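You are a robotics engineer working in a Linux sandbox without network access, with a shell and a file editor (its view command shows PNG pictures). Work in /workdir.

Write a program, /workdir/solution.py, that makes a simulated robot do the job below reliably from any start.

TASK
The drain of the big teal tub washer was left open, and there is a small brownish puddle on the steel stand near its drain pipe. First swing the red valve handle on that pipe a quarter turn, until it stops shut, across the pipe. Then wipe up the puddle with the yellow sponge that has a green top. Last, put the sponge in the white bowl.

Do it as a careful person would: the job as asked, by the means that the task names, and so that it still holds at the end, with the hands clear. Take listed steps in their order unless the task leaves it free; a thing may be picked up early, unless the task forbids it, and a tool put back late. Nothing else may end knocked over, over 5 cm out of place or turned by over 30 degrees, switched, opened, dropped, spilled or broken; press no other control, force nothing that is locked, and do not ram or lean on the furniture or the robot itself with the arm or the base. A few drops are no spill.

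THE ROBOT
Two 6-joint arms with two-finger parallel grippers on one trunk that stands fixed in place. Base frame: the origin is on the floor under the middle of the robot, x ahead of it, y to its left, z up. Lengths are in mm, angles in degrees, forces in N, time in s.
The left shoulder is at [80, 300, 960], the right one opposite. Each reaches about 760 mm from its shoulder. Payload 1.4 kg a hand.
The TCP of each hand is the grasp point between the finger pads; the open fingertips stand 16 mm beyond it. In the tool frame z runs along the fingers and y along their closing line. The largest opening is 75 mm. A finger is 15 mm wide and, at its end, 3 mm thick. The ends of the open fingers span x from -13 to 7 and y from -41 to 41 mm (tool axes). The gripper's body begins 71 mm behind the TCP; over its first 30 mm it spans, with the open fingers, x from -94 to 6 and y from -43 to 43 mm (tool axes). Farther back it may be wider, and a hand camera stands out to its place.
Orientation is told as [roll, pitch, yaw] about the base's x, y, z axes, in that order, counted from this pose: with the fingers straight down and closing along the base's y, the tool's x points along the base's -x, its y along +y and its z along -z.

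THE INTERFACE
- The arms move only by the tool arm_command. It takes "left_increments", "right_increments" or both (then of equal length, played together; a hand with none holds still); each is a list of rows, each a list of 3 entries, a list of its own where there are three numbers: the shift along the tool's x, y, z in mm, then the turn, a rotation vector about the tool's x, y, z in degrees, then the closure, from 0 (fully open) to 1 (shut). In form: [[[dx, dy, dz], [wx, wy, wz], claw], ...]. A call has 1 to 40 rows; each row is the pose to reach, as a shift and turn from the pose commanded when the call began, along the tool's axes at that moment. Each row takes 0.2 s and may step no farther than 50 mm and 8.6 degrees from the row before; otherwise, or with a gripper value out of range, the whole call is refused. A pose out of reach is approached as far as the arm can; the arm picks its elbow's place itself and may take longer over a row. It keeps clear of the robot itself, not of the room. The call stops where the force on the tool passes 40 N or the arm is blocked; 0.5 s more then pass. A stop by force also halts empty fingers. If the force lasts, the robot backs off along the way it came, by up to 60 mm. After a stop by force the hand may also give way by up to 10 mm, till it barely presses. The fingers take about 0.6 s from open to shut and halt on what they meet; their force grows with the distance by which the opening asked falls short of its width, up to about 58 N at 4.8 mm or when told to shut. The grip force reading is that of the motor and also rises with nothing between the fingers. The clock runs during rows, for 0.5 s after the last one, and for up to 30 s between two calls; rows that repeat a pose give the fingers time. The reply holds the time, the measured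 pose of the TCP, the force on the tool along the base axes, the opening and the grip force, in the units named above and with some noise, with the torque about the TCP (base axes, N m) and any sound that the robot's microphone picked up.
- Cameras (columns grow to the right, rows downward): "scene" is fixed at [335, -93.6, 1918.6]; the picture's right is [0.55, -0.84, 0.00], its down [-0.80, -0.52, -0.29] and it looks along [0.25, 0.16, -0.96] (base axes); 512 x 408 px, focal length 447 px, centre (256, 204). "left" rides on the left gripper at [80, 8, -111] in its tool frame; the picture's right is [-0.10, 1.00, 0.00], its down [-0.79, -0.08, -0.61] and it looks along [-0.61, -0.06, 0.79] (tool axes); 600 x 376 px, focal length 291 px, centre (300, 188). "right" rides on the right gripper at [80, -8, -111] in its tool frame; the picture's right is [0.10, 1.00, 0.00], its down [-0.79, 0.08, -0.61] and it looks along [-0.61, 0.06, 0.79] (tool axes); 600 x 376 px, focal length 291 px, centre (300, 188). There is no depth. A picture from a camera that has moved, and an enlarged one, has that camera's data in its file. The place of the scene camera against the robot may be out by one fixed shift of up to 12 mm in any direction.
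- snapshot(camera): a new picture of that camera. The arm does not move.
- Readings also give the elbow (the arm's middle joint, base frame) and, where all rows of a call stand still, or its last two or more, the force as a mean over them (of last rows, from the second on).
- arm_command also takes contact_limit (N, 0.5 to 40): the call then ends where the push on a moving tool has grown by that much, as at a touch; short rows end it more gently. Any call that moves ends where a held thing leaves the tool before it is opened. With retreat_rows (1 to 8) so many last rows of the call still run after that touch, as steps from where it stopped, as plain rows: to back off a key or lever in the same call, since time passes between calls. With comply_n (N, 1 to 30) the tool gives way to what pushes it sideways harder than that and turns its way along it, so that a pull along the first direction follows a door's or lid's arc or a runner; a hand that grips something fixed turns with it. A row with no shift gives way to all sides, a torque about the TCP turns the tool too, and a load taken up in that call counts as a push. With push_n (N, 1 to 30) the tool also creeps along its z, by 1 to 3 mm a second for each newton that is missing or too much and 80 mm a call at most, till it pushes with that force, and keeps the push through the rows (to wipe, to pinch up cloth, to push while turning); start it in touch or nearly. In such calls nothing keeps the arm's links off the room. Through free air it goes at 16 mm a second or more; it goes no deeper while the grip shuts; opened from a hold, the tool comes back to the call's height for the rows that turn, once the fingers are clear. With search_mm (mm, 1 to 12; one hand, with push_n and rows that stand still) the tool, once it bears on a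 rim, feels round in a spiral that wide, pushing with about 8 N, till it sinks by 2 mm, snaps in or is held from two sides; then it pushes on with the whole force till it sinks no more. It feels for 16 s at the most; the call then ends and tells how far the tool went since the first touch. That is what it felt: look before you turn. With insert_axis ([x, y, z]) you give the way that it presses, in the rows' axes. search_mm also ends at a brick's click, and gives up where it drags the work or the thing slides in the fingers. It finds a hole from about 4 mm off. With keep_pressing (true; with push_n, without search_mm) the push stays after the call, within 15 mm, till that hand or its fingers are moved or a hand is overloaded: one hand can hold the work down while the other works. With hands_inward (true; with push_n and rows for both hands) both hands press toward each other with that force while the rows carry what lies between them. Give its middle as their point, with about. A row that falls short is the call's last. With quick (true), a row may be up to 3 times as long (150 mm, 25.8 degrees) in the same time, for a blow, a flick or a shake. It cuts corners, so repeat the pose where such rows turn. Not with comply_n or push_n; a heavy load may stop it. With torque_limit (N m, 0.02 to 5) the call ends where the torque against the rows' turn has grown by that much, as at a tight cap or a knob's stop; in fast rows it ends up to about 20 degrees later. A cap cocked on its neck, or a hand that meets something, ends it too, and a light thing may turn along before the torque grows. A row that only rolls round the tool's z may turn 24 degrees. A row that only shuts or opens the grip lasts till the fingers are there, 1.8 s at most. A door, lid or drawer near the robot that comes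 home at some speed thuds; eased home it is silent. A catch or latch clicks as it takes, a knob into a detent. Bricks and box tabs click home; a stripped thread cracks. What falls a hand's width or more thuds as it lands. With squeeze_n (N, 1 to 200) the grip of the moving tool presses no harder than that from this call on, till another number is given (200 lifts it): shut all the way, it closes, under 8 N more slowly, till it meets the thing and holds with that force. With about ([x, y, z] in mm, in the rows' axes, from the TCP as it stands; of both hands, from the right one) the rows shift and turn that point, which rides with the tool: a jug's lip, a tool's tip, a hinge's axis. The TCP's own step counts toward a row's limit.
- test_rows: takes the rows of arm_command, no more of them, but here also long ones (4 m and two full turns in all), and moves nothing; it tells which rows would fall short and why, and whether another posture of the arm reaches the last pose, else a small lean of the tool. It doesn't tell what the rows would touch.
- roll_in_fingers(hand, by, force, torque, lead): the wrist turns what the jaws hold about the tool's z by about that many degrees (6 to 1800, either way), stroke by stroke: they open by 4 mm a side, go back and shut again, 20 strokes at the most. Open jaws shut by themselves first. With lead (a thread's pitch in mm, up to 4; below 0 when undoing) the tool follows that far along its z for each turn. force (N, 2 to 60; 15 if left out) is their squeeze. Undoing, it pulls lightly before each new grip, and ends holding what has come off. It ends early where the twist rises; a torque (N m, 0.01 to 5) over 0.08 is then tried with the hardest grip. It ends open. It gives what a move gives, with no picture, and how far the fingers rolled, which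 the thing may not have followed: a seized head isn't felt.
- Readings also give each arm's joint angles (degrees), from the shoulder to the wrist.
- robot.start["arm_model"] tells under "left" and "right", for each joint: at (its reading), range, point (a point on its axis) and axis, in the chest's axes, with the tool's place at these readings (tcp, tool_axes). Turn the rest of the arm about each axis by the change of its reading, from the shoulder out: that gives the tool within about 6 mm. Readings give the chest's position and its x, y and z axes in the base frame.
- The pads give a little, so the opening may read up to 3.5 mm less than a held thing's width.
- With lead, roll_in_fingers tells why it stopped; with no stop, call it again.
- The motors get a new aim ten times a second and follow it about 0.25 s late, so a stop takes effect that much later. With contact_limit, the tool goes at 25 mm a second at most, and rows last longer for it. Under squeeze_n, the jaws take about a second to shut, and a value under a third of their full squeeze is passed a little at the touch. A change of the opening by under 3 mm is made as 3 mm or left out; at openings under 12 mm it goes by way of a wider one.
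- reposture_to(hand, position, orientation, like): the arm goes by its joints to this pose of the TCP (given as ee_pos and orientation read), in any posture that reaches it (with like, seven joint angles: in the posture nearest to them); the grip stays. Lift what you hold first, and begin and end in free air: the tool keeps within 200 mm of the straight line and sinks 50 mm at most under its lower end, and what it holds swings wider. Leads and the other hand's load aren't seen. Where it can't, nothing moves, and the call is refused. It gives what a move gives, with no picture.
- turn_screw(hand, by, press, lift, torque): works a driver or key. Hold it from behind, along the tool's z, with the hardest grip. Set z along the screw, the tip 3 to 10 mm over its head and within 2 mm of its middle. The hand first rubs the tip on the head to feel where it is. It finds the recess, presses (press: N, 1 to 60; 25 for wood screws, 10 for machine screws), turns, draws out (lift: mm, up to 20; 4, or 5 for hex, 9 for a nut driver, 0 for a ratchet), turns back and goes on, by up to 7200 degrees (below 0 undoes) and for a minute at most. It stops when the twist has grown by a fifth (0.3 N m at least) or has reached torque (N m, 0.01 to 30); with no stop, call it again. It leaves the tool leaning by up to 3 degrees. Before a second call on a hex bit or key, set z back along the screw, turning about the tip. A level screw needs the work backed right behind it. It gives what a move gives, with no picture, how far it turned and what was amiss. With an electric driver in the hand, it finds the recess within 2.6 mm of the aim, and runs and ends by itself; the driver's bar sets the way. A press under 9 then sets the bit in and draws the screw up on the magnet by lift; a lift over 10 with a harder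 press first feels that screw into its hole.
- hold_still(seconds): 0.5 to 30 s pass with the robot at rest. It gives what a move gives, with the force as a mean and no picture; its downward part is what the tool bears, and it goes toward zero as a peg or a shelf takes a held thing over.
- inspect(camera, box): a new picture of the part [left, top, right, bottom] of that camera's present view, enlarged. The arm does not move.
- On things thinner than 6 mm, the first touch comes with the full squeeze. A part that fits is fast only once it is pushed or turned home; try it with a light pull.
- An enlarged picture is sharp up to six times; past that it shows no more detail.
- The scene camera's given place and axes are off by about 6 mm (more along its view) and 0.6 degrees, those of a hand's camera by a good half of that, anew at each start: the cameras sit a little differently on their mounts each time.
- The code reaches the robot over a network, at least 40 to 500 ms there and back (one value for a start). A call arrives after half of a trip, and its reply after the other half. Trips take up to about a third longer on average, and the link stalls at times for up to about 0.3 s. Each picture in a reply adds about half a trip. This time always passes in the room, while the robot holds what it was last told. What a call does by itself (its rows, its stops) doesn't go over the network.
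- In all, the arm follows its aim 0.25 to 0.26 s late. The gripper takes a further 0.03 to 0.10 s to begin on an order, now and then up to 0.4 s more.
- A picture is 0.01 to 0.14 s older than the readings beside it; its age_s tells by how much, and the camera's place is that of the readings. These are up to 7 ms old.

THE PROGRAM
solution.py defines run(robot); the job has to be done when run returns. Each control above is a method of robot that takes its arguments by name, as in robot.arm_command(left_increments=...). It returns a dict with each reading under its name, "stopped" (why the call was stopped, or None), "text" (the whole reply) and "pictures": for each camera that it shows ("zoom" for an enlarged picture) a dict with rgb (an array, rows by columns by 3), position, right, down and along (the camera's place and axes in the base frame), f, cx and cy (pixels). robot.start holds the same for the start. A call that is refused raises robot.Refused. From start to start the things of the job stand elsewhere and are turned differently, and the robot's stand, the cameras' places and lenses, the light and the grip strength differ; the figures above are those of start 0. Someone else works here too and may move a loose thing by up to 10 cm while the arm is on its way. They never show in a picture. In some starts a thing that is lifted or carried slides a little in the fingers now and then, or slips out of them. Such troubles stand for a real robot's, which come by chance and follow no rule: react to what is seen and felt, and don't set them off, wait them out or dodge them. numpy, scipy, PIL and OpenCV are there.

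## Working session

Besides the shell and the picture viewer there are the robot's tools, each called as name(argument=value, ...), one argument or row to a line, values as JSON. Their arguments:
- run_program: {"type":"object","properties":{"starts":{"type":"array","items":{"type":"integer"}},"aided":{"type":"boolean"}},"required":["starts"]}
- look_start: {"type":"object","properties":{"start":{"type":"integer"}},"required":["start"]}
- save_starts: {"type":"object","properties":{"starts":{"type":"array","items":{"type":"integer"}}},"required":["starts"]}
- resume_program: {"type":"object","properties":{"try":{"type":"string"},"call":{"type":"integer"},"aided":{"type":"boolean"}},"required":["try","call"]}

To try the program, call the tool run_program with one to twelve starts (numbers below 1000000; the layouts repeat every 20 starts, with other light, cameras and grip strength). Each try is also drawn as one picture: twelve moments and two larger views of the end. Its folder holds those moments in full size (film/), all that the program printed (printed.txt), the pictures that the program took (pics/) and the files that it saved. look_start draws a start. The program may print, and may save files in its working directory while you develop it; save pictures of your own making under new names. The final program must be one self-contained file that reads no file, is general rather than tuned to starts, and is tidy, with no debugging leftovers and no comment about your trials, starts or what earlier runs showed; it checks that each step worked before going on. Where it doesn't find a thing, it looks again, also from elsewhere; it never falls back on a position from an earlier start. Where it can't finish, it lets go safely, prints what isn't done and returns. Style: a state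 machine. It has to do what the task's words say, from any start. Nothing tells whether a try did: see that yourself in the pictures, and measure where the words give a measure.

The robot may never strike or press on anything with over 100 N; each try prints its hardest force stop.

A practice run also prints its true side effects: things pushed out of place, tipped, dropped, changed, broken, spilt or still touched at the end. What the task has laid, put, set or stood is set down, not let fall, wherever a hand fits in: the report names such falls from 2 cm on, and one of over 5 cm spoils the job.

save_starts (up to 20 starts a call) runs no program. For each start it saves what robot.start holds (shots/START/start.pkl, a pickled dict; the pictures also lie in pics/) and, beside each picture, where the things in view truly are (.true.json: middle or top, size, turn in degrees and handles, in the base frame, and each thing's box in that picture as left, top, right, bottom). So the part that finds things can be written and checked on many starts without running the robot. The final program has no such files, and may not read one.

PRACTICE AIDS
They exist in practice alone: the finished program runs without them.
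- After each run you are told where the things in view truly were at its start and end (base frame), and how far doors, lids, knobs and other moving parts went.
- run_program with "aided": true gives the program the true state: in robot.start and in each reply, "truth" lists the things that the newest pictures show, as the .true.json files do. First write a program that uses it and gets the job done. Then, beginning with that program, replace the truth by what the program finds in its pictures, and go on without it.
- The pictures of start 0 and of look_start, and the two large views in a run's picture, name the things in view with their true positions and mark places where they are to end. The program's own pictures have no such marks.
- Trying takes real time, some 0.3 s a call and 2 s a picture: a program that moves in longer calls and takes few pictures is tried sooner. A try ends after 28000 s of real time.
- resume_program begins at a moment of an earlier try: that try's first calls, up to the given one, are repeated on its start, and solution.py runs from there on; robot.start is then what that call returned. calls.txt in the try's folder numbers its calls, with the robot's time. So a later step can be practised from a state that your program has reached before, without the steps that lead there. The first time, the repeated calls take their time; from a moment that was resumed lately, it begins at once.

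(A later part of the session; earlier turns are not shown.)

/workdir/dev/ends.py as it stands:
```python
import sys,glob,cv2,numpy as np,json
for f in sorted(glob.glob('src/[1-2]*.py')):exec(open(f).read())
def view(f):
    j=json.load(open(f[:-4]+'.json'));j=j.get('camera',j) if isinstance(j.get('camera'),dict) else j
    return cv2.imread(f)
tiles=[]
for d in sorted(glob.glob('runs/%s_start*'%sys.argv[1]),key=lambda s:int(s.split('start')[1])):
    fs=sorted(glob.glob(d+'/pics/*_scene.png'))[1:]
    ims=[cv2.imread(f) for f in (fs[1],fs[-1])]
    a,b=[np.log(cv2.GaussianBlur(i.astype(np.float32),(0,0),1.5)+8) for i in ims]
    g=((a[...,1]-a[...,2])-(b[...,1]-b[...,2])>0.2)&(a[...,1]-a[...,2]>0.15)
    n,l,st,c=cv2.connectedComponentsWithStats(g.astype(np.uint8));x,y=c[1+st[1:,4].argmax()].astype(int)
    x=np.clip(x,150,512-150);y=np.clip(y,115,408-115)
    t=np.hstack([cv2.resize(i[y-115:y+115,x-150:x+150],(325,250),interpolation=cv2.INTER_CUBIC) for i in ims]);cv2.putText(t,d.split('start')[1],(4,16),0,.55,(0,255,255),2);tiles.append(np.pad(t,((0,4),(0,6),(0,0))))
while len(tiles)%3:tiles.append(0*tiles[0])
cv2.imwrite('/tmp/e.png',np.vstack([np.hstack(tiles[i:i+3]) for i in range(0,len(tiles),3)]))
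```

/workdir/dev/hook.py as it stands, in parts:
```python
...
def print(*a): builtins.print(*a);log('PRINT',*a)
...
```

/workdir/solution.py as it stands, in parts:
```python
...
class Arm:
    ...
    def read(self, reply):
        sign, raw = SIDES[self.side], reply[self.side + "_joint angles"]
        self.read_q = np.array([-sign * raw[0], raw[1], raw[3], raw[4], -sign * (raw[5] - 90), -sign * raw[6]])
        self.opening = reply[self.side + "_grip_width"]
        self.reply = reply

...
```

```bash
cd /workdir && cat src/[1-6]*.py | grep -v '# DEV' > solution.py && python -c "import ast;ast.parse(open('solution.py').read());print('ok')" && awk 'length>120' solution.py | wc -l && grep -nE 'DEV|log\(|open\(|truth|imwrite|\.save|pickle' solution.py; cp solution.py final_v4.py; wc -l solution.py; sed -n 1,420p solution.py
```

```text
ok
0
243:            cast = np.log((rgb if source == "scene" else rgb[-30:, 200:420]) + 3).reshape(-1, 3)
268:        warm, pale = np.log((r + 4) / (g + 4)), np.log((g + 4) / (b + 4))
300:        grey = cv2.GaussianBlur(np.log(self.rgb.mean(2) + 10), (0, 0), blur)
600:    grey = cv2.GaussianBlur(np.log(view.rgb[..., 0] + 10), (0, 0), 0.4 * step)
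601:    scores, washed_out = [], np.log(247 / view.gain[0] + 10)
1618 solution.py
"""Shut the washer's drain valve, wipe up the puddle and put the sponge in the bowl.

A state machine (Job) works through the steps. It keeps one estimate (Belief) of where the things
are and of how far the cameras and joints are off, refines it with every picture, and plans each
move against a model of the arm and of the furniture round the valve. Units: mm, degrees, N.
"""
import collections
import copy
import enum

import cv2
import numpy as np
from scipy.spatial.transform import Rotation

UP = np.array([0.0, 0.0, 1.0])


class Trouble(Exception):
    """A step cannot be carried on."""


# ---------------------------------------------------------------- geometry

def turn(axis, degrees):
    """Rotation matrices about the x, y or z axis (0, 1, 2)."""
    angle = np.radians(np.asarray(degrees, float))
    i, j = (axis + 1) % 3, (axis + 2) % 3
    matrix = np.zeros(angle.shape + (3, 3))
    matrix[..., axis, axis] = 1
    matrix[..., i, i] = matrix[..., j, j] = np.cos(angle)
    matrix[..., j, i] = np.sin(angle)
    matrix[..., i, j] = -np.sin(angle)
    return matrix


def from_rotvec(degrees):
    return Rotation.from_rotvec(degrees, degrees=True).as_matrix()


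def to_rotvec(matrix):
    return Rotation.from_matrix(matrix).as_rotvec(degrees=True)


def attitude(heading, tilt, roll=0.0):
    """Tool axes with the fingers tilted from straight down toward the heading, then rolled."""
    return turn(2, heading) @ turn(1, 180 - np.asarray(tilt, float)) @ turn(2, roll)


def way(heading):
    """Level unit vectors with these headings."""
    return turn(2, heading)[..., 0]


def bearing(vector):
    return np.degrees(np.arctan2(vector[..., 1], vector[..., 0]))


def wrap(degrees, period=360):
    return (degrees + period / 2) % period - period / 2


def length(vectors):
    return np.linalg.norm(vectors, axis=-1)


def grid(*values):
    """All combinations of the values, as one flat array for each."""
    return [axis.ravel() for axis in np.meshgrid(*[np.asarray(v, float) for v in values], indexing="ij")]


OUTWARD = way(np.concatenate([quarter + np.linspace(0, 90, 4) for quarter in (0, 90, 180, 270)]))


def slab(x0, x1, half_width, z0, z1, radius):
    """Lower and upper corner points, facing OUTWARD, of a slab whose upright edges are rounded."""
    centres = np.repeat([[x1 - radius, half_width - radius, 0], [x0 + radius, half_width - radius, 0],
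                         [x0 + radius, radius - half_width, 0], [x1 - radius, radius - half_width, 0]], 4, 0)
    ring = centres + radius * OUTWARD
    return np.vstack([ring + z0 * UP, ring + z1 * UP])


def polyline(corners, spacing):
    """Evenly spaced points along a line through the corners."""
    corners = np.asarray(corners, float)
    run = np.r_[0, np.cumsum(length(np.diff(corners[:, :3], axis=0)))]
    marks = np.linspace(0, run[-1], int(np.ceil(run[-1] / spacing)) + 1)
    return np.stack([np.interp(marks, run, column) for column in corners.T], -1)


# ---------------------------------------------------------------- the arms

SIDES = {"left": 1, "right": -1}
JOINT_RANGE = np.array([[-145, 145], [-85, 115], [14, 172], [-86, 86], [-86, 86], [-114, 114]], float)
SHOULDER_OFFSET, UPPER_ARM, FOREARM, FOREARM_OFFSET, WRIST_LINK = 20.0, 264.0, 245.0, 60.0, 74.0
WRIST_MOTOR, WRIST_TO_TCP = np.array([-56.0, 0.0, 62.0]), np.array([44.0, 0.0, 166.5])
TUCKED = np.array([-30.0, 125.0, 40.0, 0.0, 0.0])
LOOKOUT = np.array([0.0, 85.0, 75.0, 0.0, 0.0])
SWIVEL, SHOULDER = np.eye(6)[:2]
WIDEST = 75.0
# A finger's end as its own camera sees it; y counts outward from the pad.
FINGER_OUTLINE = np.array([[7, 13, -20], [7, 5, -8], [7, 3.3, 0], [7, 2, 10], [7, 0, 11], [-10, 0, 11],
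                           [-19.5, 0, 0], [-32, 0, -20]])


def arm_root(side):
    return np.array([60.0, 300.0 * SIDES[side], 960.0])


def radius_of(points, side):
    """Level distance from an arm's root."""
    return length((points - arm_root(side))[..., :2])


def chain(side, q):
    """Elbow, wrist, TCP and tool axes for joint angles q."""
    q = np.asarray(q, float)
    axes = turn(2, q[..., 0])
    shoulder = arm_root(side) + axes[..., 0] * SHOULDER_OFFSET
    axes = axes @ turn(1, q[..., 1])
    elbow = shoulder + axes[..., 2] * UPPER_ARM
    axes = axes @ turn(1, q[..., 2])
    wrist = elbow + axes @ [-FOREARM_OFFSET, 0, FOREARM]
    axes = axes @ turn(1, q[..., 3])
    hand = wrist + axes[..., 2] * WRIST_LINK
    axes = axes @ turn(0, q[..., 4]) @ turn(2, q[..., 5])
    return elbow, wrist, hand + axes @ WRIST_TO_TCP, axes


def forward(side, q):
    return chain(side, q)[2:]


def inverse(side, tcp, axes):
    """Joint angles for tool poses, and the reach to spare (below 0: the pose cannot be taken)."""
    hand = tcp - axes @ WRIST_TO_TCP - arm_root(side)
    swing = bearing(hand)
    local = turn(2, -swing) @ axes
    pitch = np.arctan2(local[..., 0, 2], local[..., 2, 2]) % (2 * np.pi)
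    out = length(hand[..., :2]) - SHOULDER_OFFSET - WRIST_LINK * np.sin(pitch)
    up = hand[..., 2] - WRIST_LINK * np.cos(pitch)
    span, forearm = np.hypot(out, up), np.hypot(FOREARM, FOREARM_OFFSET)
    bend = np.arccos(np.clip((span ** 2 - UPPER_ARM ** 2 - forearm ** 2) / (2 * UPPER_ARM * forearm), -1, 1))
    shoulder = np.arctan2(out, up) - np.arctan2(forearm * np.sin(bend), UPPER_ARM + forearm * np.cos(bend))
    elbow = bend + np.arctan2(FOREARM_OFFSET, FOREARM)
    angles = [shoulder, elbow, pitch - shoulder - elbow, -np.arcsin(np.clip(local[..., 1, 2], -1, 1)),
              np.arctan2(local[..., 1, 0], local[..., 1, 1])]
    q = np.stack([swing] + [np.degrees(angle) for angle in angles], -1)
    to_limit = np.minimum(q - JOINT_RANGE[:, 0], JOINT_RANGE[:, 1] - q).min(-1)
    return q, np.minimum(UPPER_ARM + forearm - span, 3 * to_limit)


def shifted(side, q, shift):
    """Joint angles that hold the tool so much to one side, tipped as little as the arm's reach allows."""
    tcp, axes = forward(side, q)
    tips = turn(2, q[0]) @ turn(1, sorted(np.arange(-20, 20.1, 0.5), key=abs)) @ turn(2, -q[0])
    moved, spare = inverse(side, tcp + shift, tips @ axes)
    return moved[np.minimum(spare, 4).argmax()]


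def finger_edges(opening, sign):
    """The straight outer, straight inner and slanted edges of one finger in the tool frame."""
    outer = np.array([[7, 2.5, 16], [7, 5, 0], [7, 12, -15], [7, 25, -35], [7, 26, -55]], float)
    inner = np.array([[7, 0, 16], [7, 0, -55]], float)
    slanted = np.array([[-5, 0, 16], [-21, 0, 0], [-43, 0, -24], [-65, 0, -40], [-92, 0, -46]], float)
    return [(edge + [0, opening / 2, 0]) * [1, sign, 1] for edge in (outer, inner, slanted)]


def hand_spheres(opening):
    """Spheres (x, y, z, radius) that cover the hand, in the tool frame."""
    points = []
    for sign in (1, -1):
        outer, _, slanted = finger_edges(opening, sign)
        back = [[7, sign * (opening / 2 + 26), -45], [-92, sign * (opening / 2 + 26), -50]]
        points += [polyline(outer, 9), polyline(slanted, 14), polyline(back, 25)]
    points += [polyline([[7, -43, z], [7, 43, z], [-92, 43, z], [-92, -43, z], [7, -43, z]], 18) for z in (-52, -76)]
    points = np.vstack(points)
    bulk = [[-44, 0, -95, 30], [-44, 0, -125, 30], [-80, 0, -90, 20], [-44, 0, -165, 48], [84, 0, -117, 17]]
    return np.vstack([np.c_[points, np.zeros(len(points))], bulk, polyline([[-10, 0, -118, 7], [70, 0, -118, 7]], 14)])


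def arm_spheres(side, q, opening, extra=None):
    """Centres (base frame) and radii of spheres that cover the hand, its load, the wrist's motor and the forearm."""
    elbow, wrist, tcp, axes = chain(side, q)
    spheres = hand_spheres(opening) if extra is None else np.vstack([hand_spheres(opening), extra])
    hand = tcp[..., None, :] + spheres[:, :3] @ np.swapaxes(axes, -1, -2)
    forearm = wrist[..., None, :] + (elbow - wrist)[..., None, :] * np.linspace(0, 1, 6)[:, None]
    motor = wrist + turn(2, q[..., 0]) @ turn(1, q[..., 1:4].sum(-1)) @ WRIST_MOTOR
    return np.concatenate([hand, motor[..., None, :], forearm], -2), np.r_[spheres[:, 3], np.full(7, 45.0)]


# ---------------------------------------------------------------- shapes of the things

# Heights count from the stand's top.
SPONGE, LAYERS = np.array([94.0, 64.0, 32.0]), ("green", "yellow")
HANDLE_HEIGHT, HANDLE_TAIL, HANDLE_REACH, HANDLE_HALF = 62.0, 7.5, 44.5, 5.7
SHUT = -90.0
PIPE_HEIGHT, PIPE_RADIUS, PIPE_LENGTH = 32.0, 10.0, 185.0
BOWL_RIM, BOWL_FLOOR, BOWL_HEIGHT = 70.0, 37.0, 56.0
RIM = (BOWL_RIM + 1.5) * way(np.arange(0, 360, 3.0))
SHAPES = {
    "red": slab(-HANDLE_TAIL, HANDLE_REACH, HANDLE_HALF, HANDLE_HEIGHT - 5.4, HANDLE_HEIGHT + 5.4, 3),
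    "green": slab(-47, 47, 32, 26, 30.5, 8.5),
    "yellow": slab(-47, 47, 32, 0.5, 26, 8.5),
}


# ---------------------------------------------------------------- pictures

NORMALS = way(np.arange(0, 360, 15))[:, :2]


class Camera:
    """A pinhole camera. The columns of axes are the picture's right, its down and the view."""

    def __init__(self, position, axes, focal, centre):
        self.position, self.axes, self.focal, self.centre = position, axes, focal, centre

    def depth(self, points):
        return (points - self.position) @ self.axes[:, 2]

    def project(self, points):
        local = (points - self.position) @ self.axes
        return self.centre + self.focal * local[..., :2] / np.maximum(local[..., 2:], 5.0)

    def at_height(self, pixels, z):
        """Where the rays through these pixels meet a level plane; far away if they do not."""
        flat = (np.asarray(pixels, float) - self.centre) / self.focal
        rays = flat @ self.axes[:, :2].T + self.axes[:, 2]
        return self.position + rays * ((z - self.position[2]) / np.minimum(rays[..., 2:], -1e-3))


class View:
    """One colour-balanced picture, with the camera data that came with it."""

    def __init__(self, picture, source, gain=None):
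        self.source = source
        self.camera = Camera(np.array(picture["position"], float),
                             np.array([picture[k] for k in ("right", "down", "along")], float).T,
                             picture["f"], np.array([picture["cx"], picture["cy"]]) - 0.5)
        rgb = cv2.GaussianBlur(picture["rgb"].astype(np.float32), (0, 0), 0.6)
        if gain is None:
            # The gripper at the foot of a hand's picture is grey, as is most of the scene.
            cast = np.log((rgb if source == "scene" else rgb[-30:, 200:420]) + 3).reshape(-1, 3)
            gain = np.exp(np.median(cast - cast.mean(1, keepdims=True), 0)).astype(np.float32)
        self.gain, self.rgb = gain, rgb / gain
        self.hidden = np.zeros(rgb.shape[:2], np.uint8)
        self.hidden[[0, -1]] = self.hidden[:, [0, -1]] = 1
        self.q = self.opening = None

    def hide(self, pixels, margin):
        """Mark the convex hull of these pixels as covered by the robot."""
        hull = cv2.convexHull(np.clip(pixels, -5000, 5000).astype(np.int32))
        cv2.fillConvexPoly(self.hidden, hull, 1)
        cv2.polylines(self.hidden, [hull], True, 1, int(2 * margin) + 1)

    def sample(self, image, pixels, outside=0):
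        pixels = np.asarray(pixels, np.float32)
        rows = pixels.reshape(-1, pixels.shape[-2], 2)
        values = cv2.remap(image, rows, None, cv2.INTER_LINEAR, borderValue=(outside,) * 3)
        return values.reshape(pixels.shape[:-1] + image.shape[2:])

    def sees(self, pixels):
        return self.sample(self.hidden.astype(np.float32), pixels, 1) < 0.01

    def colour(self, name):
        """Which pixels surely have this colour, and how strongly each pixel has it."""
        r, g, b = cv2.split(self.rgb)
        warm, pale = np.log((r + 4) / (g + 4)), np.log((g + 4) / (b + 4))
        if name == "red":
            return (warm > 0.4) & (pale < 0.45 * warm) & (r > 45), r - g - np.maximum(g - b, 0)
        if name == "green":
            return (warm < -0.22) & (pale > 0.14) & (pale > -0.42 * warm) & (g > 25), g - r
        if name == "yellow":
            return (abs(warm - 0.08) < 0.2) & (pale > 0.4) & (g > 35), np.minimum(r, g) - b
        return (warm > 0.45 * pale) & (warm < 1.7 * pale) & (pale > 0.11) & (r > 25), r - b

    def patches(self, name, smallest):
        """Outlines (in pixels) of the patches of one colour, traced where it has half its strength."""
        sure, strength = self.colour(name)
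        count, labels, stats, _ = cv2.connectedComponentsWithStats(sure.astype(np.uint8))
        outlines, fine = [], 4
        for i in range(1, count):
            left, top, width, height, area = stats[i]
            if area < smallest:
                continue
            corner = np.maximum([left - 4, top - 4], 0)
            window = np.s_[corner[1]:top + height + 4, corner[0]:left + width + 4]
            core = labels[window] == i
            near = cv2.dilate(core.astype(np.uint8), np.ones((5, 5), np.uint8))
            level = np.median(strength[window][core]) / 2
            inside = cv2.resize(strength[window] * near, None, fx=fine, fy=fine) > level
            contours, _ = cv2.findContours(inside.astype(np.uint8), cv2.RETR_EXTERNAL, cv2.CHAIN_APPROX_NONE)
            if contours:
                outline = max(contours, key=cv2.contourArea)[:, 0]
                outlines.append((outline + 0.5) / fine - 0.5 + corner)
        return outlines

    def edge_evidence(self, lines, blur=0.8, strong=0.03):
        """How well lines of pixels (..., n, 2) lie on edges, 0 to 1 for each point, and which points show."""
        grey = cv2.GaussianBlur(np.log(self.rgb.mean(2) + 10), (0, 0), blur)
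        slope = self.sample(np.dstack(np.gradient(grey)[::-1]), lines)
        along = np.gradient(lines, axis=-2)
        along /= length(along)[..., None] + 1e-9
        across = abs(slope[..., 0] * along[..., 1] - slope[..., 1] * along[..., 0])
        lengthwise = abs((slope * along).sum(-1))
        return np.maximum(across - lengthwise, 0) / (across + strong), self.sees(lines)


def area_of(outline):
    return cv2.contourArea(np.float32(outline[:, :2]))


def extents(pixels):
    """How far a set of pixels reaches along each of NORMALS."""
    return (pixels @ NORMALS.T).max(0)


class Belief:
    """The places of the things together with the errors of cameras and joints (iterated Kalman filter)."""

    PRIORS = {
        "scene": ([0] * 6, [7, 7, 9, 0.5, 0.5, 0.5]),
        "left": ([0, 0.5, 0, 0, 0, 0], [0.7, 0.6, 0.8, 1, 0.8, 4]),
        "right": ([0, 0.5, 0, 0, 0, 0], [0.7, 0.6, 0.8, 1, 0.8, 4]),
        "left mount": ([0] * 6, [3.5, 3, 3.5, 0.35, 0.35, 0.35]),
        "right mount": ([0] * 6, [3.5, 3, 3.5, 0.35, 0.35, 0.35]),
        "top": ([862], [7]),
        "valve": ([0, 0, 0], [50, 50, 20]),
        "sponge": ([0, 0, 0], [50, 50, 20]),
        "puddle": ([0, 0], [50, 50]),
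        "bowl": ([0, 0], [50, 50]),
    }
    # The larger part of the joints' errors turns the hand but hardly shifts it: it comes in these patterns.
    JOINT_PATTERNS = np.array([[0, 2.35, -3.85, 5, 0, 0], [1.2, 0, 0, 0, 2.2, 0]])
    JOINT_PLAY = np.array([0.12, 0.12, 0.15, 0.22, 0.22, 0.35])

    def __init__(self):
        ends = np.cumsum([len(mean) for mean, _ in self.PRIORS.values()])
        self.part = {name: slice(end - len(self.PRIORS[name][0]), end) for name, end in zip(self.PRIORS, ends)}
        self.x, self.cov = np.zeros(ends[-1]), np.zeros((ends[-1], ends[-1]))
        for name in self.PRIORS:
            self.restart(name)
        self.shapes = dict(SHAPES)
        self.restart_sponge(None, 0)

    def __getitem__(self, name):
        return self.x[self.part[name]]

    @property
    def top(self):
        return self["top"][0]

    def place(self, name, height=0.0):
        return np.r_[self[name][:2], self.top + height]

    def loosen(self, name, spread):
        part = self.part[name]
        self.cov[part, part] += np.diag(np.square(spread))

    def restart(self, name, rough=None):
        """Forget what was known of one part and begin again, from a rough value if there is one."""
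        part, (mean, spread) = self.part[name], self.PRIORS[name]
        self.cov[part], self.cov[:, part] = 0, 0
        self.x[part] = mean if rough is None else rough
        self.loosen(name, spread)
        if name in SIDES:
            self.cov[part, part] += self.JOINT_PATTERNS.T @ self.JOINT_PATTERNS

    def restart_sponge(self, rough, roll):
        """Begin again with the sponge, rolled about its length: 0 is green side up, 90 either way is on its edge."""
        self.restart("sponge", rough)
        self.sponge_roll = turn(0, roll)
        long, wide, high = self.sponge_size = abs(self.sponge_roll @ SPONGE)
        self.sponge_edge = polyline(slab(-long / 2, long / 2, wide / 2, 0, 0, 8.5)[np.r_[:16, 0]], 14)
        for colour in LAYERS:
            self.shapes[colour] = (SHAPES[colour] - SPONGE[2] / 2 * UP) @ self.sponge_roll.T + high / 2 * UP

    def camera(self, view, x=None, in_tool_frame=False):
        """The camera of a view, with the estimated errors taken out."""
        x = self.x if x is None else x
        given = view.camera
        if view.source == "scene":
            error = x[self.part["scene"]]
            return Camera(given.position + error[:3], from_rotvec(error[3:]) @ given.axes, given.focal, given.centre)
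        error = x[self.part[view.source + " mount"]]
        tcp, axes = forward(view.source, view.q)
        position = (given.position - tcp) @ axes + error[:3]
        facing = from_rotvec(error[3:]) @ axes.T @ given.axes
        if not in_tool_frame:
            tcp, axes = forward(view.source, view.q + x[self.part[view.source]])
            position, facing = tcp + axes @ position, axes @ facing
        return Camera(position, facing, given.focal, given.centre)

    def corners(self, colour, x=None):
        """Corner points, in the base frame, of the part that has this colour."""
        x = self.x if x is None else x
        state = x[self.part[{"red": "valve", "brown": "puddle"}.get(colour, "sponge")]]
        yaw = state[2] if len(state) > 2 else 0.0
        return self.shapes[colour] @ turn(2, yaw).T + np.r_[state[:2], x[self.part["top"]]]

    def expected(self, view, colour, x=None):
        return self.camera(view, x).project(self.corners(colour, x))

    def plain_sides(self, view, colour):
        """Along which of NORMALS a layer of the sponge ends in a face that is neither hidden nor seen at a glance."""
        camera, corners, pixels = self.camera(view), self.corners(colour), self.expected(view, colour)
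        sight = camera.position - corners
        sight /= length(sight)[:, None]
        sight = sight @ turn(2, self["sponge"][2]) @ self.sponge_roll
        facing = (sight * np.tile(OUTWARD, (2, 1))).sum(1) > 0.25
        facing |= sight[:, 2] > 0.4 if colour == "green" else sight[:, 2] < -0.4
        if not facing.any():
            return np.zeros(len(NORMALS), bool)
        return extents(pixels) - extents(pixels[facing]) < 1.5 * camera.focal / camera.depth(corners).mean()

    def match(self, view, colour, outline):
        """Misfit between a seen outline and the part's shape, as a function of the state."""
        reach = outline @ NORMALS.T
        seen = reach.max(0)
        near_robot = cv2.dilate(view.hidden, np.ones((5, 5), np.uint8)).astype(np.float32)
```

run_program(
  starts=[11010,11111,11212,11313,11414,11515,11616,11717,11818,11919],
  aided=false,
)

```text
start 11010: the program ran to its end; ended at 243 s after 143 calls; force stops 0; side effects: none; picture: runs/046_start11010/film.png
truly, at the start (base frame, mm): washer drain valve middle [623.0, -130.0, 919.0], turned to 90.0 degrees (shut 0.0, open 90.0); sponge middle [648.0, 167.0, 878.0]; enamel bowl middle [655.0, 406.0, 890.0], turned -29.0 degrees; steel beaker middle [540.0, 550.0, 912.0], turned -180.0 degrees; blue flannel middle [583.0, -622.0, 865.0], its own corners [[483.0, -518.0, 865.0], [477.0, -715.0, 865.0], [676.0, -722.0, 865.0], [681.0, -525.0, 865.0]], 100% lying open; steriliser door middle [784.0, 295.0, 987.0], turned to 0.0 degrees (shut 0.0, open 105.0); steel beaker middle [540.0, 680.0, 912.0], turned -90.0 degrees; washing tablet middle [780.0, 100.0, 869.0], turned -90.0 degrees
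truly, at the end (base frame, mm): washer drain valve middle [610.0, -143.0, 919.0], turned to -0.0 degrees (shut 0.0, open 90.0); sponge middle [625.0, 401.0, 895.0]; enamel bowl middle [629.0, 401.0, 890.0], turned -30.0 degrees; steel beaker middle [540.0, 550.0, 912.0], turned -180.0 degrees; steel beaker middle [540.0, 680.0, 912.0], turned -90.0 degrees; blue flannel middle [583.0, -622.0, 865.0], its own corners [[483.0, -518.0, 865.0], [477.0, -715.0, 865.0], [676.0, -722.0, 865.0], [681.0, -525.0, 865.0]], 100% lying open
truly, parts that move: washer drain valve turns from 0 (shut) to 90 (open) degrees: 90 at the start, -0 to 90 on the way, -0 at the end; steriliser door turns from 0 (shut) to 105 (open) degrees: 0 at the start, 0 to 0 on the way, 0 at the end; washer lid turns from 0 (shut) to 92 (open) degrees: -0 at the start, -0 to -0 on the way, -0 at the end; washer crank turns from 0 (shut) to 360 (open) degrees: 0 at the start, 0 to 0 on the way, 0 at the end; steriliser key slides from 0 (shut) to 3 (open) mm: -0 at the start, -0 to -0 on the way, -0 at the end; backflush valve turns from 0 (shut) to 90 (open) degrees: -0 at the start, -0 to -0 on the way, -0 at the end; filter pump slides from 0 (shut) to 60 (open) mm: -0 at the start, -0 to -0 on the way, -0 at the end
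The sponge has caught on the bowl's rim.
The sponge has caught on the bowl's rim.
The sponge has caught on the bowl's rim.
All done.

start 11111: the program ran to its end; ended at 206 s after 129 calls; force stops 0; side effects: none; picture: runs/046_start11111/film.png
truly, at the start (base frame, mm): washer drain valve middle [673.0, -130.0, 919.0], turned to 90.0 degrees (shut 0.0, open 90.0); sponge middle [711.0, 119.0, 878.0]; enamel bowl middle [646.0, 357.0, 890.0], turned 104.0 degrees; steel beaker middle [590.0, 550.0, 912.0], turned -180.0 degrees; blue flannel middle [633.0, -622.0, 865.0], its own corners [[533.0, -518.0, 865.0], [527.0, -715.0, 865.0], [726.0, -722.0, 865.0], [731.0, -525.0, 865.0]], 100% lying open; steriliser door middle [834.0, 295.0, 987.0], turned to 0.0 degrees (shut 0.0, open 105.0)
truly, at the end (base frame, mm): washer drain valve middle [660.0, -143.0, 919.0], turned to -0.0 degrees (shut 0.0, open 90.0); sponge middle [642.0, 357.0, 895.0]; enamel bowl middle [646.0, 357.0, 890.0], turned 104.0 degrees; steel beaker middle [590.0, 550.0, 912.0], turned -180.0 degrees; blue flannel middle [633.0, -622.0, 865.0], its own corners [[533.0, -518.0, 865.0], [527.0, -715.0, 865.0], [726.0, -722.0, 865.0], [731.0, -525.0, 865.0]], 100% lying open
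truly, parts that move: washer drain valve turns from 0 (shut) to 90 (open) degrees: 90 at the start, -0 to 90 on the way, -0 at the end; steriliser door turns from 0 (shut) to 105 (open) degrees: 0 at the start, 0 to 0 on the way, 0 at the end; washer lid turns from 0 (shut) to 92 (open) degrees: -0 at the start, -0 to -0 on the way, -0 at the end; washer crank turns from 0 (shut) to 360 (open) degrees: 0 at the start, 0 to 0 on the way, 0 at the end; steriliser key slides from 0 (shut) to 3 (open) mm: -0 at the start, -0 to -0 on the way, -0 at the end; backflush valve turns from 0 (shut) to 90 (open) degrees: -0 at the start, -0 to -0 on the way, -0 at the end; filter pump slides from 0 (shut) to 60 (open) mm: -0 at the start, -0 to -0 on the way, -0 at the end
All done.

start 11212: the program ran to its end; ended at 151 s after 98 calls; force stops 0; side effects: none; picture: runs/046_start11212/film.png
truly, at the start (base frame, mm): washer drain valve middle [532.0, 349.0, 919.0], turned to 90.0 degrees (shut 0.0, open 90.0); sponge middle [330.0, 522.0, 878.0]; enamel bowl middle [203.0, 641.0, 890.0], turned -174.0 degrees; steel beaker middle [-7.0, 771.0, 912.0], turned -135.0 degrees; steriliser door middle [346.0, 763.0, 987.0], turned to 0.0 degrees (shut 0.0, open 105.0); washing tablet middle [481.0, 622.0, 869.0], turned -45.0 degrees; steriliser key middle [424.0, 764.0, 1134.0], slid to -0.0 (shut 0.0, open 3.0); washing tablet middle [523.0, 665.0, 869.0], turned -45.0 degrees; steel beaker middle [-99.0, 863.0, 912.0], turned -45.0 degrees
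truly, at the end (base frame, mm): washer drain valve middle [532.0, 330.0, 919.0], turned to 0.0 degrees (shut 0.0, open 90.0); sponge middle [204.0, 640.0, 895.0]; enamel bowl middle [204.0, 643.0, 890.0], turned -174.0 degrees
truly, parts that move: washer drain valve turns from 0 (shut) to 90 (open) degrees: 90 at the start, -0 to 90 on the way, 0 at the end; steriliser door turns from 0 (shut) to 105 (open) degrees: 0 at the start, 0 to 0 on the way, 0 at the end; steriliser key slides from 0 (shut) to 3 (open) mm: -0 at the start, -0 to -0 on the way, -0 at the end; washer lid turns from 0 (shut) to 92 (open) degrees: -0 at the start, -0 to -0 on the way, -0 at the end; washer crank turns from 0 (shut) to 360 (open) degrees: 0 at the start, 0 to 0 on the way, 0 at the end; backflush valve turns from 0 (shut) to 90 (open) degrees: -0 at the start, -0 to -0 on the way, -0 at the end; filter pump slides from 0 (shut) to 60 (open) mm: -0 at the start, -0 to -0 on the way, -0 at the end
All done.

start 11313: the program ran to its end; ended at 182 s after 103 calls; force stops 0; side effects: none; picture: runs/046_start11313/film.png
truly, at the start (base frame, mm): washer drain valve middle [673.0, -180.0, 919.0], turned to 90.0 degrees (shut 0.0, open 90.0); sponge middle [539.0, 128.0, 878.0]; enamel bowl middle [723.0, 270.0, 890.0], turned -35.0 degrees; steel beaker middle [590.0, 500.0, 912.0], turned -180.0 degrees; steel beaker middle [590.0, 630.0, 912.0], turned -90.0 degrees; blue flannel middle [633.0, -672.0, 865.0], its own corners [[533.0, -568.0, 865.0], [527.0, -765.0, 865.0], [726.0, -772.0, 865.0], [731.0, -575.0, 865.0]], 100% lying open
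truly, at the end (base frame, mm): washer drain valve middle [660.0, -193.0, 919.0], turned to -0.0 degrees (shut 0.0, open 90.0); sponge middle [724.0, 268.0, 894.0]; enamel bowl middle [723.0, 270.0, 890.0], turned -35.0 degrees; steel beaker middle [590.0, 500.0, 912.0], turned -180.0 degrees; steel beaker middle [590.0, 630.0, 912.0], turned -90.0 degrees; blue flannel middle [633.0, -672.0, 865.0], its own corners [[533.0, -568.0, 865.0], [527.0, -765.0, 865.0], [726.0, -772.0, 865.0], [731.0, -575.0, 865.0]], 100% lying open
truly, parts that move: washer drain valve turns from 0 (shut) to 90 (open) degrees: 90 at the start, -0 to 90 on the way, -0 at the end; steriliser door turns from 0 (shut) to 105 (open) degrees: 0 at the start, 0 to 0 on the way, 0 at the end; washer lid turns from 0 (shut) to 92 (open) degrees: -0 at the start, -0 to -0 on the way, -0 at the end; washer crank turns from 0 (shut) to 360 (open) degrees: 0 at the start, 0 to 0 on the way, 0 at the end; steriliser key slides from 0 (shut) to 3 (open) mm: -0 at the start, -0 to -0 on the way, -0 at the end; backflush valve turns from 0 (shut) to 90 (open) degrees: -0 at the start, -0 to -0 on the way, -0 at the end; filter pump slides from 0 (shut) to 60 (open) mm: -0 at the start, -0 to -0 on the way, -0 at the end
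All done.

start 11414: the program ran to its end; ended at 190 s after 126 calls; force stops 0; side effects: none; picture: runs/046_start11414/film.png
truly, at the start (base frame, mm): washer drain valve middle [673.0, -230.0, 919.0], turned to 90.0 degrees (shut 0.0, open 90.0); sponge middle [625.0, 97.0, 878.0]; enamel bowl middle [660.0, 270.0, 890.0], turned -156.0 degrees; steel beaker middle [590.0, 450.0, 912.0], turned -180.0 degrees; steel beaker middle [590.0, 580.0, 912.0], turned -90.0 degrees
truly, at the end (base frame, mm): washer drain valve middle [660.0, -243.0, 919.0], turned to -0.0 degrees (shut 0.0, open 90.0); sponge middle [659.0, 268.0, 895.0]; enamel bowl middle [661.0, 270.0, 890.0], turned -155.0 degrees; steel beaker middle [590.0, 450.0, 912.0], turned -180.0 degrees; steel beaker middle [590.0, 580.0, 912.0], turned -90.0 degrees
truly, parts that move: washer drain valve turns from 0 (shut) to 90 (open) degrees: 90 at the start, -0 to 90 on the way, -0 at the end; steriliser door turns from 0 (shut) to 105 (open) degrees: 0 at the start, 0 to 0 on the way, 0 at the end; washer lid turns from 0 (shut) to 92 (open) degrees: -0 at the start, -0 to -0 on the way, -0 at the end; steriliser key slides from 0 (shut) to 3 (open) mm: -0 at the start, -0 to -0 on the way, -0 at the end; backflush valve turns from 0 (shut) to 90 (open) degrees: -0 at the start, -0 to -0 on the way, -0 at the end; filter pump slides from 0 (shut) to 60 (open) mm: -0 at the start, -0 to -0 on the way, -0 at the end
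All done.

start 11515: the program ran to its end; ended at 176 s after 107 calls; force stops 0; side effects: none; picture: runs/046_start11515/film.png
truly, at the start (base frame, mm): washer drain valve middle [673.0, -80.0, 919.0], turned to 90.0 degrees (shut 0.0, open 90.0); sponge middle [564.0, 238.0, 878.0]; enamel bowl middle [730.0, 355.0, 890.0], turned -145.0 degrees; steel beaker middle [590.0, 600.0, 912.0], turned -180.0 degrees; blue flannel middle [633.0, -572.0, 865.0], its own corners [[533.0, -468.0, 865.0], [527.0, -665.0, 865.0], [726.0, -672.0, 865.0], [731.0, -475.0, 865.0]], 100% lying open
truly, at the end (base frame, mm): washer drain valve middle [660.0, -93.0, 919.0], turned to -0.0 degrees (shut 0.0, open 90.0); sponge middle [731.0, 352.0, 895.0]; enamel bowl middle [730.0, 355.0, 890.0], turned -145.0 degrees; steel beaker middle [590.0, 600.0, 912.0], turned -180.0 degrees; blue flannel middle [633.0, -572.0, 865.0], its own corners [[533.0, -468.0, 865.0], [527.0, -665.0, 865.0], [726.0, -672.0, 865.0], [731.0, -475.0, 865.0]], 100% lying open
truly, parts that move: washer drain valve turns from 0 (shut) to 90 (open) degrees: 90 at the start, -0 to 90 on the way, -0 at the end; steriliser door turns from 0 (shut) to 105 (open) degrees: 0 at the start, 0 to 0 on the way, 0 at the end; washer lid turns from 0 (shut) to 92 (open) degrees: -0 at the start, -0 to -0 on the way, -0 at the end; washer crank turns from 0 (shut) to 360 (open) degrees: 0 at the start, 0 to 0 on the way, 0 at the end; steriliser key slides from 0 (shut) to 3 (open) mm: -0 at the start, -0 to -0 on the way, -0 at the end; backflush valve turns from 0 (shut) to 90 (open) degrees: -0 at the start, -0 to -0 on the way, -0 at the end; filter pump slides from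 0 (shut) to 60 (open) mm: -0 at the start, -0 to -0 on the way, -0 at the end
All done.

start 11616: the program ran to its end; ended at 166 s after 103 calls; force stops 0; side effects: none; picture: runs/046_start11616/film.png
truly, at the start (base frame, mm): washer drain valve middle [623.0, -130.0, 919.0], turned to 90.0 degrees (shut 0.0, open 90.0); sponge middle [527.0, 245.0, 878.0]; enamel bowl middle [646.0, 396.0, 890.0], turned 104.0 degrees; steel beaker middle [540.0, 550.0, 912.0], turned -180.0 degrees; blue flannel middle [583.0, -622.0, 865.0], its own corners [[483.0, -518.0, 865.0], [477.0, -715.0, 865.0], [676.0, -722.0, 865.0], [681.0, -525.0, 865.0]], 100% lying open; steriliser door middle [784.0, 295.0, 987.0], turned to 0.0 degrees (shut 0.0, open 105.0); steel beaker middle [540.0, 680.0, 912.0], turned -90.0 degrees; washing tablet middle [780.0, 100.0, 869.0], turned -90.0 degrees
truly, at the end (base frame, mm): washer drain valve middle [610.0, -143.0, 919.0], turned to -0.0 degrees (shut 0.0, open 90.0); sponge middle [647.0, 394.0, 894.0]; enamel bowl middle [648.0, 396.0, 890.0], turned 103.0 degrees; steel beaker middle [540.0, 550.0, 912.0], turned -180.0 degrees; steel beaker middle [540.0, 680.0, 912.0], turned -90.0 degrees; blue flannel middle [583.0, -622.0, 865.0], its own corners [[483.0, -518.0, 865.0], [477.0, -715.0, 865.0], [676.0, -722.0, 865.0], [681.0, -525.0, 865.0]], 100% lying open
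truly, parts that move: washer drain valve turns from 0 (shut) to 90 (open) degrees: 90 at the start, -0 to 90 on the way, -0 at the end; steriliser door turns from 0 (shut) to 105 (open) degrees: 0 at the start, 0 to 0 on the way, 0 at the end; washer lid turns from 0 (shut) to 92 (open) degrees: -0 at the start, -0 to -0 on the way, -0 at the end; washer crank turns from 0 (shut) to 360 (open) degrees: 0 at the start, 0 to 0 on the way, 0 at the end; steriliser key slides from 0 (shut) to 3 (open) mm: -0 at the start, -0 to -0 on the way, -0 at the end; backflush valve turns from 0 (shut) to 90 (open) degrees: -0 at the start, -0 to -0 on the way, -0 at the end; filter pump slides from 0 (shut) to 60 (open) mm: -0 at the start, -0 to -0 on the way, -0 at the end
All done.

start 11717: the program ran to its end; ended at 179 s after 111 calls; force stops 0; side effects: none; picture: runs/046_start11717/film.png
truly, at the start (base frame, mm): washer drain valve middle [723.0, -180.0, 919.0], turned to 90.0 degrees (shut 0.0, open 90.0); sponge middle [730.0, 104.0, 878.0]; enamel bowl middle [622.0, 243.0, 890.0], turned 161.0 degrees; steel beaker middle [640.0, 500.0, 912.0], turned -180.0 degrees; steel beaker middle [640.0, 630.0, 912.0], turned -90.0 degrees
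truly, at the end (base frame, mm): washer drain valve middle [710.0, -193.0, 919.0], turned to -0.0 degrees (shut 0.0, open 90.0); sponge middle [622.0, 243.0, 894.0]; enamel bowl middle [622.0, 243.0, 890.0], turned 161.0 degrees; steel beaker middle [640.0, 500.0, 912.0], turned -180.0 degrees; steel beaker middle [640.0, 630.0, 912.0], turned -90.0 degrees
truly, parts that move: washer drain valve turns from 0 (shut) to 90 (open) degrees: 90 at the start, -0 to 90 on the way, -0 at the end; washer lid turns from 0 (shut) to 92 (open) degrees: -0 at the start, -0 to -0 on the way, -0 at the end; washer crank turns from 0 (shut) to 360 (open) degrees: 0 at the start, 0 to 0 on the way, 0 at the end; steriliser door turns from 0 (shut) to 105 (open) degrees: 0 at the start, 0 to 0 on the way, 0 at the end; backflush valve turns from 0 (shut) to 90 (open) degrees: -0 at the start, -0 to -0 on the way, -0 at the end; filter pump slides from 0 (shut) to 60 (open) mm: -0 at the start, -0 to -0 on the way, -0 at the end
All done.

start 11818: the program ran to its end; ended at 172 s after 108 calls; force stops 0; side effects: none; picture: runs/046_start11818/film.png
truly, at the start (base frame, mm): washer drain valve middle [623.0, -130.0, 919.0], turned to 90.0 degrees (shut 0.0, open 90.0); sponge middle [698.0, 227.0, 878.0]; enamel bowl middle [516.0, 334.0, 890.0], turned 157.0 degrees; steel beaker middle [540.0, 550.0, 912.0], turned -180.0 degrees; blue flannel middle [583.0, -622.0, 865.0], its own corners [[483.0, -518.0, 865.0], [477.0, -715.0, 865.0], [676.0, -722.0, 865.0], [681.0, -525.0, 865.0]], 100% lying open; steel beaker middle [540.0, 680.0, 912.0], turned -90.0 degrees
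truly, at the end (base frame, mm): washer drain valve middle [610.0, -143.0, 919.0], turned to -0.0 degrees (shut 0.0, open 90.0); sponge middle [512.0, 333.0, 896.0]; enamel bowl middle [517.0, 334.0, 890.0], turned 157.0 degrees; steel beaker middle [540.0, 550.0, 912.0], turned -180.0 degrees; steel beaker middle [540.0, 680.0, 912.0], turned -90.0 degrees; blue flannel middle [583.0, -622.0, 865.0], its own corners [[483.0, -518.0, 865.0], [477.0, -715.0, 865.0], [676.0, -722.0, 865.0], [681.0, -525.0, 865.0]], 100% lying open
truly, parts that move: washer drain valve turns from 0 (shut) to 90 (open) degrees: 90 at the start, -0 to 90 on the way, -0 at the end; washer lid turns from 0 (shut) to 92 (open) degrees: -0 at the start, -0 to -0 on the way, -0 at the end; washer crank turns from 0 (shut) to 360 (open) degrees: 0 at the start, 0 to 0 on the way, 0 at the end; steriliser door turns from 0 (shut) to 105 (open) degrees: 0 at the start, 0 to 0 on the way, 0 at the end; steriliser key slides from 0 (shut) to 3 (open) mm: -0 at the start, -0 to -0 on the way, -0 at the end; backflush valve turns from 0 (shut) to 90 (open) degrees: -0 at the start, -0 to -0 on the way, -0 at the end; filter pump slides from 0 (shut) to 60 (open) mm: -0 at the start, -0 to -0 on the way, -0 at the end
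All done.

start 11919: the program ran to its end; ended at 197 s after 102 calls; force stops 0; side effects: none; picture: runs/046_start11919/film.png
truly, at the start (base frame, mm): washer drain valve middle [623.0, -280.0, 919.0], turned to 90.0 degrees (shut 0.0, open 90.0); sponge middle [576.0, 66.0, 878.0]; enamel bowl middle [697.0, 221.0, 890.0], turned 174.0 degrees; steel beaker middle [540.0, 400.0, 912.0], turned -180.0 degrees; steel beaker middle [540.0, 530.0, 912.0], turned -90.0 degrees; steriliser door middle [784.0, 145.0, 987.0], turned to 0.0 degrees (shut 0.0, open 105.0)
truly, at the end (base frame, mm): washer drain valve middle [610.0, -293.0, 919.0], turned to -0.0 degrees (shut 0.0, open 90.0); sponge middle [696.0, 220.0, 895.0]; enamel bowl middle [697.0, 221.0, 890.0], turned 175.0 degrees; steel beaker middle [540.0, 400.0, 912.0], turned -180.0 degrees; steel beaker middle [540.0, 530.0, 912.0], turned -90.0 degrees
truly, parts that move: washer drain valve turns from 0 (shut) to 90 (open) degrees: 90 at the start, -0 to 90 on the way, -0 at the end; steriliser door turns from 0 (shut) to 105 (open) degrees: 0 at the start, 0 to 0 on the way, 0 at the end; washer lid turns from 0 (shut) to 92 (open) degrees: -0 at the start, -0 to -0 on the way, -0 at the end; washer crank turns from 0 (shut) to 360 (open) degrees: 0 at the start, 0 to 0 on the way, 0 at the end; steriliser key slides from 0 (shut) to 3 (open) mm: -0 at the start, -0 to -0 on the way, -0 at the end; backflush valve turns from 0 (shut) to 90 (open) degrees: -0 at the start, -0 to -0 on the way, -0 at the end; filter pump slides from 0 (shut) to 60 (open) mm: -0 at the start, -0 to -0 on the way, -0 at the end
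All done.
```

```bash
cd /workdir && python dev/ends.py 046; cat runs/046_start11010/printed.txt; tail -60 runs/046_start11010/calls.txt | cut -c1-220; ls runs/046_start11010/pics | tail -30
```

```text
The sponge has caught on the bowl's rim.
The sponge has caught on the bowl's rim.
The sponge has caught on the bowl's rim.
All done.
84 132.7 s arm_command
85 141.5 s arm_command
86 147.3 s arm_command
87 148.5 s arm_command
88 149.9 s arm_command
89 152.2 s arm_command
90 152.5 s inspect
91 154.8 s arm_command
92 156.6 s arm_command
93 156.9 s snapshot
94 157.7 s inspect
95 163.2 s arm_command
96 164.4 s hold_still
97 164.7 s snapshot
98 165.1 s inspect
99 167.8 s arm_command
100 170.0 s arm_command
101 171.8 s arm_command
102 172.8 s reposture_to
103 175.8 s arm_command
104 176.0 s snapshot
105 176.8 s inspect
106 180.8 s arm_command
107 182.1 s hold_still
108 182.3 s snapshot
109 182.8 s inspect
110 183.9 s reposture_to
111 186.5 s arm_command
112 188.8 s arm_command
113 190.6 s arm_command
114 193.4 s arm_command
115 193.6 s snapshot
116 194.4 s inspect
117 198.2 s arm_command
118 199.5 s hold_still
119 199.8 s snapshot
120 200.2 s inspect
121 201.4 s reposture_to
122 203.7 s arm_command
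123 206.0 s arm_command
124 207.8 s arm_command
125 208.8 s reposture_to
126 212.6 s arm_command
127 212.9 s snapshot
128 213.7 s inspect
129 215.7 s reposture_to
130 219.7 s arm_command
131 220.9 s hold_still
132 221.2 s snapshot
133 221.6 s inspect
134 224.6 s arm_command
135 226.3 s arm_command
136 227.3 s reposture_to
137 229.5 s arm_command
138 235.3 s arm_command
139 237.5 s arm_command
140 240.9 s arm_command
141 241.2 s snapshot
142 242.0 s inspect
143 242.5 s inspect
128_scene.json
128_scene.png
129_zoom.json
129_zoom.png
132_left.json
132_left.png
133_zoom.json
133_zoom.png
140_scene.json
140_scene.png
141_zoom.json
141_zoom.png
144_left.json
144_left.png
145_zoom.json
145_zoom.png
153_scene.json
153_scene.png
154_zoom.json
154_zoom.png
158_left.json
158_left.png
159_zoom.json
159_zoom.png
169_scene.json
169_scene.png
170_zoom.json
170_zoom.png
171_zoom.json
171_zoom.png
```

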